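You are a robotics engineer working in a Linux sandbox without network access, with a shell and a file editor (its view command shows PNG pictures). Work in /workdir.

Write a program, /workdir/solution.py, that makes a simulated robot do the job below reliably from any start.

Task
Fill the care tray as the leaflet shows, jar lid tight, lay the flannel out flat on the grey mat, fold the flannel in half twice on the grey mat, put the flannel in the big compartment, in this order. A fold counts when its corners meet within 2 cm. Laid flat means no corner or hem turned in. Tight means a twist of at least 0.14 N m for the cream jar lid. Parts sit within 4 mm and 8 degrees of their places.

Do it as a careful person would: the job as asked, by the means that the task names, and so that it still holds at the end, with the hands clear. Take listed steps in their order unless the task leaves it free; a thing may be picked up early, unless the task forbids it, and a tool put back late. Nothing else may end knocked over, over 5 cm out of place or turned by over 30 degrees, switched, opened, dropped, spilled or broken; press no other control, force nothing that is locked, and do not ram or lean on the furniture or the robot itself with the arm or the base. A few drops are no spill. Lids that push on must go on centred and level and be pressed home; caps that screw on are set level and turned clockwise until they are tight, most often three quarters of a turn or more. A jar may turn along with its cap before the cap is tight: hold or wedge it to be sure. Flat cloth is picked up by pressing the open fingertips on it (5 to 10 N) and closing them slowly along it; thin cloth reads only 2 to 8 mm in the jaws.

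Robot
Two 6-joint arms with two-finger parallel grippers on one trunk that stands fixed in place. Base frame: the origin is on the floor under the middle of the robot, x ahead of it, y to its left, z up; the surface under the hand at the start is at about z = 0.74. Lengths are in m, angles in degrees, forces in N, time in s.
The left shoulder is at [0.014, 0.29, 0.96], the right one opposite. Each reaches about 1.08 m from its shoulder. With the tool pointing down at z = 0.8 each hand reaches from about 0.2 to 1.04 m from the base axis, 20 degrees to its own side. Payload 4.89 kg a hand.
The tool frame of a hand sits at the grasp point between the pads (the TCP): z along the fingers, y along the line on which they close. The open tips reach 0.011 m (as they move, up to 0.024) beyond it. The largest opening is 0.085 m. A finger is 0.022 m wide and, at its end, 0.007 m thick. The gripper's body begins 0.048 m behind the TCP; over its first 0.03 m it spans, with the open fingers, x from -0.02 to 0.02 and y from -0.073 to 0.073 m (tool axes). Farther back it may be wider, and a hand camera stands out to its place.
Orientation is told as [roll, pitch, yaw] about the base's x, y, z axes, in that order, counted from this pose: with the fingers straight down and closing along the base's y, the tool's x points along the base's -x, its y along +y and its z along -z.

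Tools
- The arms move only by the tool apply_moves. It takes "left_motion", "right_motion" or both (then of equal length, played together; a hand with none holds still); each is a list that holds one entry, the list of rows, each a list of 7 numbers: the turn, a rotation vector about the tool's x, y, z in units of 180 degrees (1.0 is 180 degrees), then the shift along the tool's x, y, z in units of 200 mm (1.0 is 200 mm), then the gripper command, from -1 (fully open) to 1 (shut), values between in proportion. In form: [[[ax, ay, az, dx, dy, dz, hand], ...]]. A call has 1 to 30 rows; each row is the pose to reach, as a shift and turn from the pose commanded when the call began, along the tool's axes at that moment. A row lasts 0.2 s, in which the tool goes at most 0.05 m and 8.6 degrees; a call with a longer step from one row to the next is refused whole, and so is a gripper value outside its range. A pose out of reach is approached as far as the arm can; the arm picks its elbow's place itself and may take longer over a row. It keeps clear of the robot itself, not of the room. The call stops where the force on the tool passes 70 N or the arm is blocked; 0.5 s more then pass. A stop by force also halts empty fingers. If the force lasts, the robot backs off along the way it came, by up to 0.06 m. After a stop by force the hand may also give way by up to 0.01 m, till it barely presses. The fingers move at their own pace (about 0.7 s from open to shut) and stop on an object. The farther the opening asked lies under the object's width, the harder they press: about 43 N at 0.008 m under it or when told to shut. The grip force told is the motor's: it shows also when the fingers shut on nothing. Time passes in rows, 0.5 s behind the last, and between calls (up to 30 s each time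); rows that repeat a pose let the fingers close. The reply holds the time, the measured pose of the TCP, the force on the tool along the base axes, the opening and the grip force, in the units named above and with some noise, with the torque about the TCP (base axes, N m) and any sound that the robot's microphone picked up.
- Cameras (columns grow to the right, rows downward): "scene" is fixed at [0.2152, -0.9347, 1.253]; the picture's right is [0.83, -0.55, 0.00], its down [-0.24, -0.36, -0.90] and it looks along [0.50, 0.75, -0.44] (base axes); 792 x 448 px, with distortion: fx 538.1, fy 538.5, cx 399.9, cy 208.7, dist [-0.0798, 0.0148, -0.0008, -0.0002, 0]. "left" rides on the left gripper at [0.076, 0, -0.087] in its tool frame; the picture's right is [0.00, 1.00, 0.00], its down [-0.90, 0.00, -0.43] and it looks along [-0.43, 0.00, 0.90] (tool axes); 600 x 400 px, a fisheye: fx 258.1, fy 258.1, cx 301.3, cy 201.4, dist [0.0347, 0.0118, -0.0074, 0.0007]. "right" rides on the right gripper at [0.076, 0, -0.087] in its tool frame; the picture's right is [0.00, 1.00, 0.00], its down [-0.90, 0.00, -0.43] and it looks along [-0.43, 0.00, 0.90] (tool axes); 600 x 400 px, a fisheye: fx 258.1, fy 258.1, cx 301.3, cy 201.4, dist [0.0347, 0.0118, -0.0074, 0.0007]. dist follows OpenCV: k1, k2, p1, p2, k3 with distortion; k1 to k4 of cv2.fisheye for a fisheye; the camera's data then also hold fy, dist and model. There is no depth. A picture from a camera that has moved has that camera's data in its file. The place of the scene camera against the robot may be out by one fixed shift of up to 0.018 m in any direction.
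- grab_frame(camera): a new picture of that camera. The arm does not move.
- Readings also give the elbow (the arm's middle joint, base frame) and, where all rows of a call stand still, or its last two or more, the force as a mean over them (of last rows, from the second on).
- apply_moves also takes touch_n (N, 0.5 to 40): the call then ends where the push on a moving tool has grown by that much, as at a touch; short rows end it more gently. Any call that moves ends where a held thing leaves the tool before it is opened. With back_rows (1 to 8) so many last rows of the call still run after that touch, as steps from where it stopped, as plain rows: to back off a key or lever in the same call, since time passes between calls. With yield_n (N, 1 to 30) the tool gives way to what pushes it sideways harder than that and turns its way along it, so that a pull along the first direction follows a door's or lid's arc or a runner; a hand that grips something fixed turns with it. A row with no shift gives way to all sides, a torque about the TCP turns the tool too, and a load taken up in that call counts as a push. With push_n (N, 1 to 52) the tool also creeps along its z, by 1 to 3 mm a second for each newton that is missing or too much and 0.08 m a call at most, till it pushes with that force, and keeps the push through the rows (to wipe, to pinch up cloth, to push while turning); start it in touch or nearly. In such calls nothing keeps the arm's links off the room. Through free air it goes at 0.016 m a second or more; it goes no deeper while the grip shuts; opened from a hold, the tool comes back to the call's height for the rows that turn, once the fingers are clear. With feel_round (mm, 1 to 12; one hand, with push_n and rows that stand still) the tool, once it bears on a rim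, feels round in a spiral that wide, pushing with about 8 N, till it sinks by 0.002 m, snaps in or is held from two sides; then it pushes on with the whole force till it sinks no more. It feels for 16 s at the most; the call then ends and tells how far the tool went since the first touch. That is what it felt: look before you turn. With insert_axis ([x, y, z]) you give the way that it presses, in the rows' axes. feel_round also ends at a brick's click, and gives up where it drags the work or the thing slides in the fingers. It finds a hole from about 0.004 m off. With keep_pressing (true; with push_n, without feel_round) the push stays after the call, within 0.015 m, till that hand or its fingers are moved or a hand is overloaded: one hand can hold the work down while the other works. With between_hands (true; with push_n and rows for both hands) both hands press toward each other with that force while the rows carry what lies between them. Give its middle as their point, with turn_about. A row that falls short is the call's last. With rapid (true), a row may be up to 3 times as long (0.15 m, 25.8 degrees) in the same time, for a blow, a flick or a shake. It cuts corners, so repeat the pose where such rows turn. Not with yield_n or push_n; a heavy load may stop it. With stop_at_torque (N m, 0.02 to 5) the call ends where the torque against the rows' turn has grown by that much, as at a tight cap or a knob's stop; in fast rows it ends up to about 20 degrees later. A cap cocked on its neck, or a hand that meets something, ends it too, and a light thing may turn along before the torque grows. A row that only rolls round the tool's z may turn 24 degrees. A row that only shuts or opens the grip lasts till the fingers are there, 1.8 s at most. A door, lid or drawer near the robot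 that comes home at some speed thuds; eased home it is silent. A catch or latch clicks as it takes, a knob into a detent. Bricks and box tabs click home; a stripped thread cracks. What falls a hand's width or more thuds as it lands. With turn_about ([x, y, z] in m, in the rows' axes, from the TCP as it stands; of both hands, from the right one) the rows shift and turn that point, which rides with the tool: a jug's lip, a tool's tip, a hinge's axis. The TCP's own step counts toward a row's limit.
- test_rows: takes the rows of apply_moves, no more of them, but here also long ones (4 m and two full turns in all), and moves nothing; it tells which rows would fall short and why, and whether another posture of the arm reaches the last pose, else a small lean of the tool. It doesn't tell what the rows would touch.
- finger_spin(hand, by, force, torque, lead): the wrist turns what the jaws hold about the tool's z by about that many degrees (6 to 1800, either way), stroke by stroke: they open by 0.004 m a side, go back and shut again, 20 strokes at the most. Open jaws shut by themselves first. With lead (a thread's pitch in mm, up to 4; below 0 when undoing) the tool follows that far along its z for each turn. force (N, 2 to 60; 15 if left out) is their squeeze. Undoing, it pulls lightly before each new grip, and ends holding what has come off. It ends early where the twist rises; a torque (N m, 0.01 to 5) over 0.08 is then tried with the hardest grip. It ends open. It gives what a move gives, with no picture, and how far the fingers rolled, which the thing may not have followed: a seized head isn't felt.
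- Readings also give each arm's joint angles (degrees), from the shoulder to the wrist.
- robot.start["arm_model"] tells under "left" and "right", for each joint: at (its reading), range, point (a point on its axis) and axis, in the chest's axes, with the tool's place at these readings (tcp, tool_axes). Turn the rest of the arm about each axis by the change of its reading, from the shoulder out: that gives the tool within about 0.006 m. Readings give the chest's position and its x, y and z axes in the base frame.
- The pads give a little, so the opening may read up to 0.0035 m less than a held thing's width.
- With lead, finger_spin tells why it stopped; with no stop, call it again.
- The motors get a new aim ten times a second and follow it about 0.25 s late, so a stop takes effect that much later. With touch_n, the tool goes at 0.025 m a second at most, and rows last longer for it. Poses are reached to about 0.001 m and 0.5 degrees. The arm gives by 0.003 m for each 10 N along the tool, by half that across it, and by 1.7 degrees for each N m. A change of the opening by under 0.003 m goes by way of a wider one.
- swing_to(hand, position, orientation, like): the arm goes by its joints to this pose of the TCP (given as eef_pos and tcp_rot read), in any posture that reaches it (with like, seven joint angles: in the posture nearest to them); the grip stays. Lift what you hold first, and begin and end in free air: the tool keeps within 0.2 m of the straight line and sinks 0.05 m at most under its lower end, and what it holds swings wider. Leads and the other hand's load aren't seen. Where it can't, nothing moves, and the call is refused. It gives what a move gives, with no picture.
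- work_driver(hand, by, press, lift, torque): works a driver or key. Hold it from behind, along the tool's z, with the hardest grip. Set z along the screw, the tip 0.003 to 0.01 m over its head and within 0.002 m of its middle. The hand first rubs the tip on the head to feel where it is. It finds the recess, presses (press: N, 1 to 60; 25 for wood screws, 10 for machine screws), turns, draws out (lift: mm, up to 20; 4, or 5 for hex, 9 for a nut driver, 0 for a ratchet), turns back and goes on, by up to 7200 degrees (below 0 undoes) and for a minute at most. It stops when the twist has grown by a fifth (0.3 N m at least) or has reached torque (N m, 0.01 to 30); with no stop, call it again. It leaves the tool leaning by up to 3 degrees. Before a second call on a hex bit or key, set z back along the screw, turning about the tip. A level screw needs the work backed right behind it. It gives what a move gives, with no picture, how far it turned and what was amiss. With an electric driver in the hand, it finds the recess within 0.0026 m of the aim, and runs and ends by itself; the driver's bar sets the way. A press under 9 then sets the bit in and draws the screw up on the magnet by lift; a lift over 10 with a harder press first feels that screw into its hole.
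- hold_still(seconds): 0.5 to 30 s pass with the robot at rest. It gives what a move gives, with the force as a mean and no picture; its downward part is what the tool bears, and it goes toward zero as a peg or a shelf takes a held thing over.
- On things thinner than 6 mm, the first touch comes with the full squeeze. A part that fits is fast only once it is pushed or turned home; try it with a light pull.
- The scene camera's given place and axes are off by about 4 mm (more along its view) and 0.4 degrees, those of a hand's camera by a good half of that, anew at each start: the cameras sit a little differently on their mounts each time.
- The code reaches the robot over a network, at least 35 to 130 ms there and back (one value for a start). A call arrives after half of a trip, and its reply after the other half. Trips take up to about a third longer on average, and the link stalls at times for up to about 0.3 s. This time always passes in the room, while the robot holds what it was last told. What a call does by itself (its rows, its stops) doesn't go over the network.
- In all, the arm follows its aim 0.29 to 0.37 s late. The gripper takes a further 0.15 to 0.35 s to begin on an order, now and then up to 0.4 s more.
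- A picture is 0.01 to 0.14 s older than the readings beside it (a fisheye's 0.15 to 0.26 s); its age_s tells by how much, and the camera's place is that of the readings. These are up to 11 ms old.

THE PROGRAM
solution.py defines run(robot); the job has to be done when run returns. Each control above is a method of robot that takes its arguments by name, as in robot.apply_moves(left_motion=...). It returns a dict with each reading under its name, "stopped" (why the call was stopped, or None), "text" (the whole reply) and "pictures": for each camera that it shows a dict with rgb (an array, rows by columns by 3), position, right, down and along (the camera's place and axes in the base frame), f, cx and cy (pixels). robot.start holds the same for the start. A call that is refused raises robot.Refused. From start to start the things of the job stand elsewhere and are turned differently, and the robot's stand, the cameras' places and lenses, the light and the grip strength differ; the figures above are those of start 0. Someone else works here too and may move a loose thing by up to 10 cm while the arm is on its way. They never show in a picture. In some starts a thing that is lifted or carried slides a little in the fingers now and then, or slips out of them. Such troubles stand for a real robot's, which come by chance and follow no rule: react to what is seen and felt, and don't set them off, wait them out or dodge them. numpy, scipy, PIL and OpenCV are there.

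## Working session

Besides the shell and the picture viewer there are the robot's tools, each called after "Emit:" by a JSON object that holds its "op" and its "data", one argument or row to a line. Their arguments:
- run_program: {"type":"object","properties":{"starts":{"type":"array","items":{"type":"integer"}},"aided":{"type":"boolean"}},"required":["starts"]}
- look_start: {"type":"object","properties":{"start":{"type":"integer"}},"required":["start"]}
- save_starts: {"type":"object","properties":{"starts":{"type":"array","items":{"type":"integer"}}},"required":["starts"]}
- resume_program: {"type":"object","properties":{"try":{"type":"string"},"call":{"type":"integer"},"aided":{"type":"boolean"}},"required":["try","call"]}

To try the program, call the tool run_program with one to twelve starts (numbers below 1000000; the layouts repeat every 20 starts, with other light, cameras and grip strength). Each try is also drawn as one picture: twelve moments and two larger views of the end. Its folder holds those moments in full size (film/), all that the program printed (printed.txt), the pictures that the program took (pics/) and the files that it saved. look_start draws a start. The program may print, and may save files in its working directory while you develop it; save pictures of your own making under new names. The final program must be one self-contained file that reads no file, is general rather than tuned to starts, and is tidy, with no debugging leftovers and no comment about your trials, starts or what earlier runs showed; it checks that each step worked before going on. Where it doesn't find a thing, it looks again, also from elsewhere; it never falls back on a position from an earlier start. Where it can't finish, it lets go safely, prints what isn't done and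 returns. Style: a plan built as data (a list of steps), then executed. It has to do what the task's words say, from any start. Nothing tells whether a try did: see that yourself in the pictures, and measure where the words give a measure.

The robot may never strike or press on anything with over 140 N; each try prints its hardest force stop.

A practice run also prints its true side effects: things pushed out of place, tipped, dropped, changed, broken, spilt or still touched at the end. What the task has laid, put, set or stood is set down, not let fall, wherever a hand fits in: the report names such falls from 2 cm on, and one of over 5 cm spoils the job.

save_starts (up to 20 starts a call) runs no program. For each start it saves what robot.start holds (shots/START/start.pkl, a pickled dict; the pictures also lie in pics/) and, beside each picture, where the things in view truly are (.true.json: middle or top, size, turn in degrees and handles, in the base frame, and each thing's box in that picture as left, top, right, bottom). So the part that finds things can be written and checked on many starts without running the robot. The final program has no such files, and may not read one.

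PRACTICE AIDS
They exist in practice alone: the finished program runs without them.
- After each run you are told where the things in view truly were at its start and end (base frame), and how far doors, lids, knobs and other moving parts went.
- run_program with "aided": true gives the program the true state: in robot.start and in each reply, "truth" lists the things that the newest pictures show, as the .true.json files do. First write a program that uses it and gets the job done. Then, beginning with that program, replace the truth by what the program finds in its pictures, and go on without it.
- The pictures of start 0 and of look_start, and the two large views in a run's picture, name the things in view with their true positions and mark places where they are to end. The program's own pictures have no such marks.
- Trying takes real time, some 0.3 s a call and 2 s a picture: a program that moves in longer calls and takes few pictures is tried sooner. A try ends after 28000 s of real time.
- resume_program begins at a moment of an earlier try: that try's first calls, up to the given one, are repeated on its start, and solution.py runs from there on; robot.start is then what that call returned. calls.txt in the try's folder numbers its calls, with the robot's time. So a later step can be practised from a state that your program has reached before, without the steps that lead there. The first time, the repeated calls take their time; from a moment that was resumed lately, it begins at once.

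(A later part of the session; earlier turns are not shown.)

```bash
cd /workdir && wc -l src/*.py dev/*.py && cat src/a_base.py
```

```text
   226 src/a_base.py
   203 src/b_view.py
    88 src/c_job.py
   518 src/d_tray.py
   538 src/e_cloth.py
    46 dev/base.py
    24 dev/cam.py
    24 dev/corners.py
    78 dev/devlib.py
   469 dev/e_cloth_030.py
   493 dev/e_cloth_old.py
    25 dev/exp.py
     6 dev/m1.py
     6 dev/m2.py
    25 dev/mock.py
    11 dev/mont.py
    10 dev/pick.py
     8 dev/sheet.py
    15 dev/story.py
    21 dev/t1.py
    11 dev/t10.py
    28 dev/t2.py
    92 dev/t3.py
     6 dev/t4.py
    51 dev/t5.py
    14 dev/t6.py
    21 dev/t7.py
    12 dev/t8.py
    24 dev/t9.py
    13 dev/tagged.py
    16 dev/trace.py
     7 dev/truth.py
  3129 total
"""Fill the shoe care tray as its leaflet shows, then flatten, fold and stow the flannel."""
from collections import namedtuple
from dataclasses import dataclass, field

import cv2
import numpy as np
from scipy.optimize import least_squares
from scipy.spatial.transform import Rotation

TABLE = 0.74
HANDS = ("left", "right")
SIDE = {"left": 1.0, "right": -1.0}
UP = np.array([0.0, 0.0, 1.0])


class Trouble(Exception):
    """Something did not go as intended."""


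class Blocked(Trouble):
    """A hand did not get to where it was sent."""


# ---------------------------------------------------------------- geometry

def unit(v):
    return np.asarray(v, float) / max(np.linalg.norm(v), 1e-9)


def across(v):
    """The plane vector v, turned left by a right angle."""
    return np.array([-v[1], v[0]])


def heading(degrees):
    return np.array([np.cos(np.radians(degrees)), np.sin(np.radians(degrees))])


def bearing(v):
    return float(np.degrees(np.arctan2(v[1], v[0])))


def wrap(degrees, period=360.0):
    return (degrees + period / 2) % period - period / 2


def at(xy, z):
    return np.array([xy[0], xy[1], z], float)


def turned(rotvec):
    return Rotation.from_rotvec(rotvec).as_matrix()


def yawed(degrees):
    return turned(UP * np.radians(degrees))


def angle_between(a, b):
    return float(np.degrees(Rotation.from_matrix(a.T @ b).magnitude()))


class Pose(namedtuple("Pose", "p R")):
    """A place and three axes."""

    def __matmul__(self, other):
        return Pose(self.p + self.R @ other.p, self.R @ other.R)

    def inverse(self):
        return Pose(-self.R.T @ self.p, self.R.T)

    def carry(self, points):
        return np.asarray(points, float) @ self.R.T + self.p

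    def shifted(self, by):
        return Pose(self.p + by, self.R)

    def nudged(self, six):
        """Shifted by six[:3] and turned by six[3:], both in its own axes."""
        return self @ Pose(np.asarray(six[:3], float), turned(six[3:]))

    def toward(self, other, share):
        """Part of the way to the other pose; the yaw never passes 180 degrees, where the wrist ends."""
        spin = other.yaw - self.yaw
        tilt = Rotation.from_matrix(self.R.T @ yawed(-spin) @ other.R).as_rotvec()
        return Pose(self.p + share * (other.p - self.p), yawed(share * spin) @ self.R @ turned(share * tilt))

    def turn_to(self, other):
        """How many degrees of turning that way takes."""
        return 4 * max(angle_between(self.toward(other, k / 4).R, self.toward(other, (k + 1) / 4).R) for k in range(4))

    @property
    def xy(self):
        return self.p[:2]

    @property
    def yaw(self):
        """The turn about the vertical, read off the y axis so that it also suits a tool."""
        return wrap(bearing(self.R[:2, 1]) - 90)


# ---------------------------------------------------------------- the arms

DOWN = np.diag([-1.0, 1.0, -1.0])
OPEN, SHUT = 0.085, 0.0
TIP = 0.023                 # from the grasp point to the tips of nearly shut fingers
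ARM_FOLDED, ARM_STRETCHED = 0.165, 0.810
WRIST_LINK, WRIST_OFFSET, WRIST_HEIGHT = 0.1, 0.134, 0.242


def upright(xy, z, yaw=0.0):
    """The tool pose with the fingers straight down."""
    return Pose(at(xy, z), yawed(yaw) @ DOWN)


class Arms:
    """Moves the hands through poses given in the base frame and keeps the newest readings."""

    def __init__(self, robot):
        self.robot = robot
        self.readings = dict(robot.start)
        self.opening = {hand: OPEN for hand in HANDS}
        chest = np.array(robot.start["chest position"])
        self.shoulder = {hand: chest + robot.start["arm_model"][hand]["point"][0] for hand in HANDS}

    def call(self, control, **arguments):
        try:
            reply = getattr(self.robot, control)(**arguments)
        except self.robot.Refused as refusal:
            raise Blocked(f"{control} was refused: {refusal}") from refusal
        self.readings.update(reply)
        return reply

    def pose(self, hand):
        turn = Rotation.from_euler("xyz", self.readings[hand + "_tcp_rot"], degrees=True)
        return Pose(np.array(self.readings[hand + "_eef_pos"], float), turn.as_matrix() @ DOWN)

    def width(self, hand):
        return self.readings[hand + "_width"]

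    def force(self, hand):
        return np.array(self.readings[hand + "_force"], float)

    def stretch(self, hand, pose):
        """The distance from shoulder to wrist for a pose with the fingers more or less down."""
        wrist = pose.p - WRIST_HEIGHT * pose.R[:, 2] - self.shoulder[hand]
        out = np.sqrt(max(wrist[:2] @ wrist[:2] - WRIST_OFFSET ** 2, 0.0))
        lean = pose.R[:2, 2] @ unit(wrist[:2])
        return np.hypot(out - WRIST_LINK * np.sqrt(1 - lean ** 2), wrist[2] - WRIST_LINK * lean)

    def reaches(self, hand, pose):
        return ARM_FOLDED <= self.stretch(hand, pose) <= ARM_STRETCHED

    def leaning(self, hand, pose):
        """The pose, with the fingers leant outward or inward as far as it takes to reach it."""
        axis = at(across(unit(pose.xy - self.shoulder[hand][:2])), 0) * np.sign(0.5 - self.stretch(hand, pose))
        for degrees in range(0, 46):
            leant = Pose(pose.p, turned(axis * np.radians(degrees)) @ pose.R)
            if self.reaches(hand, leant):
                break
        return leant

    def rows(self, hand, origin, poses):
        """(pose, opening) pairs as the rows of a call that begins at origin."""
        rows = []
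        for pose, opening in poses:
            step = origin.inverse() @ pose
            turn = Rotation.from_matrix(step.R).as_rotvec() / np.pi
            rows.append([*map(float, turn), *map(float, step.p / 0.2), float(1 - 2 * opening / OPEN)])
        return {hand + "_motion": [rows]}

    def track(self, paths, step):
        """Paths of equal length, cut into rows. An entry is a pose or a new opening."""
        now = {hand: (self.pose(hand), self.opening[hand]) for hand in paths}
        track = {hand: [] for hand in paths}
        for entries in zip(*paths.values()):
            goal = {hand: (entry, now[hand][1]) if isinstance(entry, Pose) else (now[hand][0], entry)
                    for hand, entry in zip(paths, entries)}
            count = 1 + int(max(max(np.linalg.norm(goal[hand][0].p - now[hand][0].p) / step,
                                    now[hand][0].turn_to(goal[hand][0]) / 8.0) for hand in paths))
            for hand in paths:
                track[hand] += [(now[hand][0].toward(goal[hand][0], (k + 1) / count), goal[hand][1])
                                for k in range(count)]
            now = goal
        return track

    def move(self, step=0.045, **paths):
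        """Free motion of one hand or both; raises Blocked unless they arrive."""
        track = self.track(paths, step)
        for first in range(0, len(next(iter(track.values()))), 30):
            part = {hand: poses[first:first + 30] for hand, poses in track.items()}
            reply = self.play(part)
            for hand, poses in part.items():
                now, goal = self.pose(hand), poses[-1][0]
                if reply["stopped"] or np.linalg.norm(now.p - goal.p) > 0.012 or angle_between(now.R, goal.R) > 4:
                    raise Blocked(reply["stopped"] or f"the {hand} hand fell short")

    def play(self, track, **options):
        for hand, poses in track.items():
            options.update(self.rows(hand, self.pose(hand), poses))
            self.opening[hand] = poses[-1][1]
        return self.call("apply_moves", **options)

    def go(self, hand, *path, step=0.045):
        self.move(step, **{hand: path})

    def settle(self, hand, pose):
        """Goes to a pose and takes out what error is left."""
        for _ in range(3):
            self.go(hand, pose)
            now = self.pose(hand)
            if np.linalg.norm(now.p - pose.p) < 0.0005 and angle_between(now.R, pose.R) < 0.4:
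                break

    def feel(self, hand, *path, step=0.004, **options):
        """One call that may end at a touch; tells why it stopped, if it did."""
        track = self.track({hand: path}, step)
        return self.play({hand: track[hand][:30]}, **options)["stopped"]

    def passable(self, hand, *path):
        """Whether the arm can follow the path without meeting a limit or the robot itself."""
        poses = self.track({hand: path}, 0.15)[hand]
        poses = poses[::-1][::1 + len(poses) // 30][::-1]
        return "short" not in self.call("test_rows", **self.rows(hand, self.pose(hand), poses))["text"]
```

```bash
cd /workdir && cat src/b_view.py src/c_job.py
```

```text
# ---------------------------------------------------------------- pictures

TABLE_COLOUR = np.array([112.0, 138.0, 116.0], np.float32)


def balanced(rgb):
    """A picture's colours as they would be in plain light, judged by the green table top."""
    rgb = rgb.astype(np.float32)
    r, g, b = np.moveaxis(rgb, -1, 0)
    green = (g > 1.1 * r) & (g > 1.04 * b) & (g > 60)
    return rgb * (TABLE_COLOUR / np.median(rgb[green], axis=0)) if green.sum() > 500 else rgb


class View:
    """A picture of a hand's fisheye camera, with the place from which it was taken."""

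    def __init__(self, picture, tool, opening, mount_error=np.zeros(6)):
        self.rgb = balanced(picture["rgb"])
        self.lens = picture["f"], picture["fy"], picture["cx"], picture["cy"], np.array(picture["dist"])
        axes = Rotation.from_matrix(np.column_stack([picture[k] for k in ("right", "down", "along")]))
        self.told = Pose(np.array(picture["position"], float), axes.as_matrix())
        self.camera = self.told.nudged(mount_error)
        self.tool, self.opening = tool, opening

    def project(self, points, camera=None):
        fx, fy, cx, cy, k = self.lens
        x, y, z = np.moveaxis((camera or self.camera).inverse().carry(points), -1, 0)
        radius = np.hypot(x, y) + 1e-12
        angle = np.arctan2(radius, z)
        scale = angle * np.polyval([*k[::-1], 1.0], angle ** 2) / radius
        return np.stack([cx + fx * x * scale, cy + fy * y * scale], -1)

    def shows(self, points):
        """Which points lie inside the picture and are not hidden by the gripper."""
        u, v = np.moveaxis(self.project(points), -1, 0)
        height, width = self.rgb.shape[:2]
        seen = (u > 2) & (u < width - 3) & (v > 2) & (v < height - 3)
        seen &= np.hypot(u - width / 2, v - height / 2) < 0.49 * width
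        eye = self.tool.inverse().carry(self.camera.p)
        ray = self.tool.inverse().carry(points) - eye
        for x in (0.014, 0.007, 0.0, -0.007, -0.014):
            share = (x - eye[0]) / np.minimum(ray[..., 0], -1e-6)
            y, z = np.abs(eye[1] + share * ray[..., 1]), eye[2] + share * ray[..., 2]
            tips = 0.028 - 0.012 * (self.opening / OPEN) ** 2
            finger = (y > self.opening / 2 - 0.003) & (y < self.opening / 2 + 0.014 + 1.2 * (tips - z)) & (z < tips)
            seen &= ~((share < 1) & (finger | (z < -0.028)))
        return seen

    def sample(self, pixels):
        pixels = pixels.astype(np.float32)
        return cv2.remap(self.rgb, pixels[..., 0], pixels[..., 1], cv2.INTER_LINEAR, borderMode=cv2.BORDER_REPLICATE)


class Chart:
    """A level plane as one or more views show it; rows run along x and columns along y."""

    def __init__(self, views, low, high, z, cell):
        self.low, self.cell = np.array(low, float), cell
        x, y = (np.arange(a, b, cell) for a, b in zip(low, high))
        points = np.stack(np.broadcast_arrays(x[:, None], y[None, :], z), -1)
        self.xy = points[..., :2]
        self.rgb = np.zeros(points.shape, np.float32)
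        nearest = np.full(points.shape[:2], np.inf)
        for view in views:
            distance = np.where(view.shows(points), np.linalg.norm(self.xy - view.camera.xy, axis=-1), np.inf)
            better = distance < nearest
            self.rgb[better] = view.sample(view.project(points))[better]
            nearest = np.minimum(nearest, distance)
        self.seen = np.isfinite(nearest)

    def place(self, contour):
        """OpenCV's (column, row) points as (x, y)."""
        return self.low + np.asarray(contour, float).reshape(-1, 2)[:, ::-1] * self.cell


def shades(rgb):
    """Brightness against the table's, and the logarithms of red and of blue against green."""
    r, g, b = np.moveaxis(rgb + 6.0, -1, 0)
    return (r + g + b) / (TABLE_COLOUR.sum() + 18), np.log(r / g), np.log(b / g)


def is_table(rgb):
    light, red, blue = shades(rgb)
    return (red < -0.13) & (blue < -0.07) & (light > 0.4)


def stencil(boxes, yaw, cell, discs):
    """A turned correlation kernel; a box is (x, y, half x, half y, weight), and later ones cover earlier ones."""
    radius = int(max(np.hypot(abs(x) + a, abs(y) + b) for x, y, a, b, _ in boxes) / cell) + 1
    grid = np.moveaxis(np.mgrid[-radius:radius + 1, -radius:radius + 1], 0, -1) * cell @ yawed(yaw)[:2, :2]
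    kernel = np.zeros(grid.shape[:2], np.float32)
    for x, y, a, b, weight in boxes:
        kernel[np.linalg.norm((grid - (x, y)) / (a, b), 2 if discs else np.inf, axis=-1) <= 1] = weight
    return kernel / kernel.clip(0).sum()


def best_match(chart, layers, yaws, discs=False):
    """Where and how turned the (mask, boxes) layers fit best: score, place, yaw."""
    best = (-np.inf, None, None)
    for yaw in yaws:
        score = sum(cv2.filter2D((mask * chart.seen).astype(np.float32), -1, stencil(boxes, yaw, chart.cell, discs),
                                 borderType=cv2.BORDER_CONSTANT) for mask, boxes in layers)
        peak = np.unravel_index(score.argmax(), score.shape)
        if score[peak] > best[0]:
            best = (float(score[peak]), chart.xy[peak], yaw)
    return best


# ---------------------------------------------------------------- fitting outlines to edges

Outline = namedtuple("Outline", "points normals")


def circle(centre, radius, z, count=40):
    normals = np.array([at(heading(360 * k / count), 0) for k in range(count)])
    return Outline(at(centre, z) + radius * normals, normals)


def rectangle(centre, size, z, spacing=0.004, corner=0.003):
    points, normals = [], []
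    for normal in np.array([[1.0, 0], [0, 1], [-1, 0], [0, -1]]):
        depth, half = np.abs(normal) @ size / 2, np.abs(across(normal)) @ size / 2 - corner
        for along in np.linspace(-half, half, int(2 * half / spacing) + 2):
            points.append(at(centre + depth * normal + along * across(normal), z))
            normals.append(at(normal, 0))
    return Outline(np.array(points), np.array(normals))


def joined(*outlines):
    return Outline(*(np.concatenate(arrays) for arrays in zip(*outlines)))


def find_edges(view, pose, outline, span, contrast):
    """Searches across each point of the outline: which points have an edge, its pixel and its direction."""
    points, normals = pose.carry(outline.points), outline.normals @ pose.R.T
    middle = view.project(points)
    outward = (view.project(points + 0.001 * normals) - middle) / 0.001
    along = view.project(points + 0.001 * np.cross(pose.R[:, 2], normals)) - middle
    direction = along[:, ::-1] * (1, -1) / np.linalg.norm(along, axis=1, keepdims=True)
    scale = (outward * direction).sum(1, keepdims=True)
    direction, scale = direction * np.sign(scale), np.abs(scale)
    reach = max(span * np.median(scale), 2.0)
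    steps = np.arange(-reach - 2, reach + 2.01, 0.5)
    profile = view.sample(middle[:, None] + steps[None, :, None] * direction[:, None])
    profile = cv2.GaussianBlur(profile, (5, 1), 1.2)
    strength = contrast(profile[:, 4:], profile[:, :-4])
    peak = (strength * (1 - 0.3 * (steps[2:-2] / reach) ** 2))[:, 1:-1].argmax(1) + 1
    a, b, c = (strength[np.arange(len(peak)), peak + k] for k in (-1, 0, 1))
    offset = steps[2:-2][peak] + 0.25 * np.clip((a - c) / np.minimum(a - 2 * b + c, -1e-6), -2, 2)
    shown = view.shows(points + span * normals) & view.shows(points - span * normals)
    found = shown & (b > 4) & (b >= a) & (b >= c)
    return shown, found, middle + offset[:, None] * direction, direction


def leaves_background(outside, inside):
    def unlike(colours):
        return 60 * np.tanh(np.linalg.norm(colours - outside[:, -1:], axis=-1) / 60)

    return unlike(inside) - unlike(outside)


def brighter_outside(outside, inside):
    return (outside - inside).mean(-1)


def greener_outside(outside, inside):
    return (outside - inside) @ np.array([-1.0, 1.5, -0.5], np.float32)


Fit = namedtuple("Fit", "pose support mount_error")


def fit_outline(views, pose, outline, contrast, slack, spans, calibrate=False):
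    """Moves the outline onto the edges in the views.

    slack holds how far each of the six shifts and turns is expected to go, 0 for not at all. With
    calibrate, the camera's error on its mount is solved for as well. support is the share of the
    outline's visible points that end on an edge.
    """
    slack = np.concatenate([slack, np.repeat([0.004, 0.008], 3) * calibrate])
    free = slack > 0
    state = np.zeros(12)

    def misfit(values, edges):
        state[free] = values * slack[free]
        points = pose.nudged(state[:6]).carry(outline.points)
        gaps = [((view.project(points[found], view.told.nudged(state[6:]) if calibrate else None)
                  - pixels[found]) * directions[found]).sum(1)
                for view, (_, found, pixels, directions) in zip(views, edges)]
        return np.concatenate([*gaps, 0.3 * values])

    values = np.zeros(free.sum())
    for span in spans:
        edges = [find_edges(view, pose.nudged(state[:6]), outline, span, contrast) for view in views]
        values = least_squares(misfit, values, args=(edges,), loss="cauchy", f_scale=max(0.5, 200 * span)).x
        gaps = misfit(values, edges)[:-len(values)]
        if calibrate:
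            for view in views:
                view.camera = view.told.nudged(state[6:])
    shown = sum(edge[0].sum() for edge in edges)
    return Fit(pose.nudged(state[:6]), (np.abs(gaps) < 1.2).sum() / max(shown, 20), state[6:])


# ---------------------------------------------------------------- the job's state

MAT_SIZE, MAT_TOP = np.array([0.33, 0.35]), TABLE + 0.002
TRAY_SIZE = np.array([0.192, 0.336])
CAMERA_OUT, CAMERA_BACK = 0.076, 0.087


@dataclass
class Job:
    """The arms, and what has been learnt about the bench so far."""
    arms: Arms
    mount_error: dict = field(default_factory=lambda: {hand: np.zeros(6) for hand in HANDS})
    mat: Pose = None
    tray: Pose = None
    survey: list = field(default_factory=list)
    places: dict = field(default_factory=dict)
    seated: list = field(default_factory=list)
    cloth: object = None

    def view(self, hand):
        picture = self.arms.call("grab_frame", camera=hand)["pictures"][hand]
        return View(picture, self.arms.pose(hand), self.arms.opening[hand], self.mount_error[hand])

    def viewpoint(self, hand, xy, height, yaw=0.0):
        """A tool pose whose camera is that high over the table and has the place in its clear field."""
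        xy = xy + heading(yaw) * (CAMERA_OUT - 0.13 * height)
        return self.arms.leaning(hand, upright(xy, TABLE + height - CAMERA_BACK, yaw))

    def look(self, hand, xy, height, yaw=0.0):
        now = self.arms.pose(hand)
        lifted = self.arms.leaning(hand, Pose(at(now.xy, max(now.p[2], 0.87)), now.R))
        self.arms.go(hand, lifted, self.viewpoint(hand, xy, height, yaw), OPEN)
        return self.view(hand)

    def room_beside_tray(self, xy):
        local = (xy - self.tray.xy) @ yawed(self.tray.yaw)[:2, :2]
        return np.linalg.norm(np.maximum(np.abs(local) - TRAY_SIZE / 2, 0), axis=-1)

    def rest_pose(self, hand):
        y = 0.1 if self.mat is None else self.mat.p[1]
        return upright((0.48, y + SIDE[hand] * 0.48), 1.02)

    def park(self, *hands):
        """Lifts the hands and takes them to their own sides, out of each other's way."""
        paths = {}
        for hand in hands:
            now = self.arms.pose(hand)
            lifted = self.arms.leaning(hand, upright(now.xy, max(now.p[2], 0.93), now.yaw))
            paths[hand] = [lifted, self.rest_pose(hand)]
        if any(np.linalg.norm(self.arms.pose(hand).p - path[-1].p) > 0.03 for hand, path in paths.items()):
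            self.arms.move(**paths)


# ---------------------------------------------------------------- the mat

def spot_mat(views):
    chart = Chart(views, (0.3, -0.35), (1.1, 0.55), MAT_TOP, 0.005)
    light, red, blue = shades(chart.rgb)
    grey = (np.abs(red + 0.04) < 0.07) & (np.abs(blue + 0.05) < 0.08) & (light > 0.5) & (light < 1.15)
    a, b = MAT_SIZE / 2
    layers = [(grey, [(0, 0, a + 0.03, b + 0.03, -1.0), (0, 0, a, b, 1.0)]),
              (-1.0 * is_table(chart.rgb), [(0, 0, a, b, 1.0)])]
    score, xy, yaw = best_match(chart, layers, range(-15, 16, 3))
    return Pose(at(xy, MAT_TOP), yawed(yaw)) if score > 0.3 else None


def find_mat(job):
    """Finds the mat with the left camera, and with it that camera's error on its mount."""
    job.park("right")
    views = []
    for xy in ((0.68, 0.12), (0.75, 0.0), (0.6, 0.25)):
        views.append(job.look("left", np.array(xy), 0.42))
        mat = spot_mat(views)
        if mat is not None:
            break
    else:
        raise Trouble("the grey mat is not to be seen")
    job.mat = mat
    job.park("right")
    for offset, height, yaw in (((0, 0.06), 0.32, 70), ((-0.06, 0.03), 0.27, 0), ((0, -0.03), 0.32, -70)):
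        views.append(job.look("left", mat.xy + offset, height, yaw))
    fit = fit_outline(views, mat, rectangle(np.zeros(2), MAT_SIZE, 0, 0.008), greener_outside,
                      (0.02, 0.02, 0, 0, 0, 0.05), (0.015, 0.008, 0.004, 0.003), calibrate=True)
    if fit.support < 0.35:
        raise Trouble("the edges of the grey mat are unclear")
    job.mat, job.mount_error["left"] = fit.pose, fit.mount_error
```

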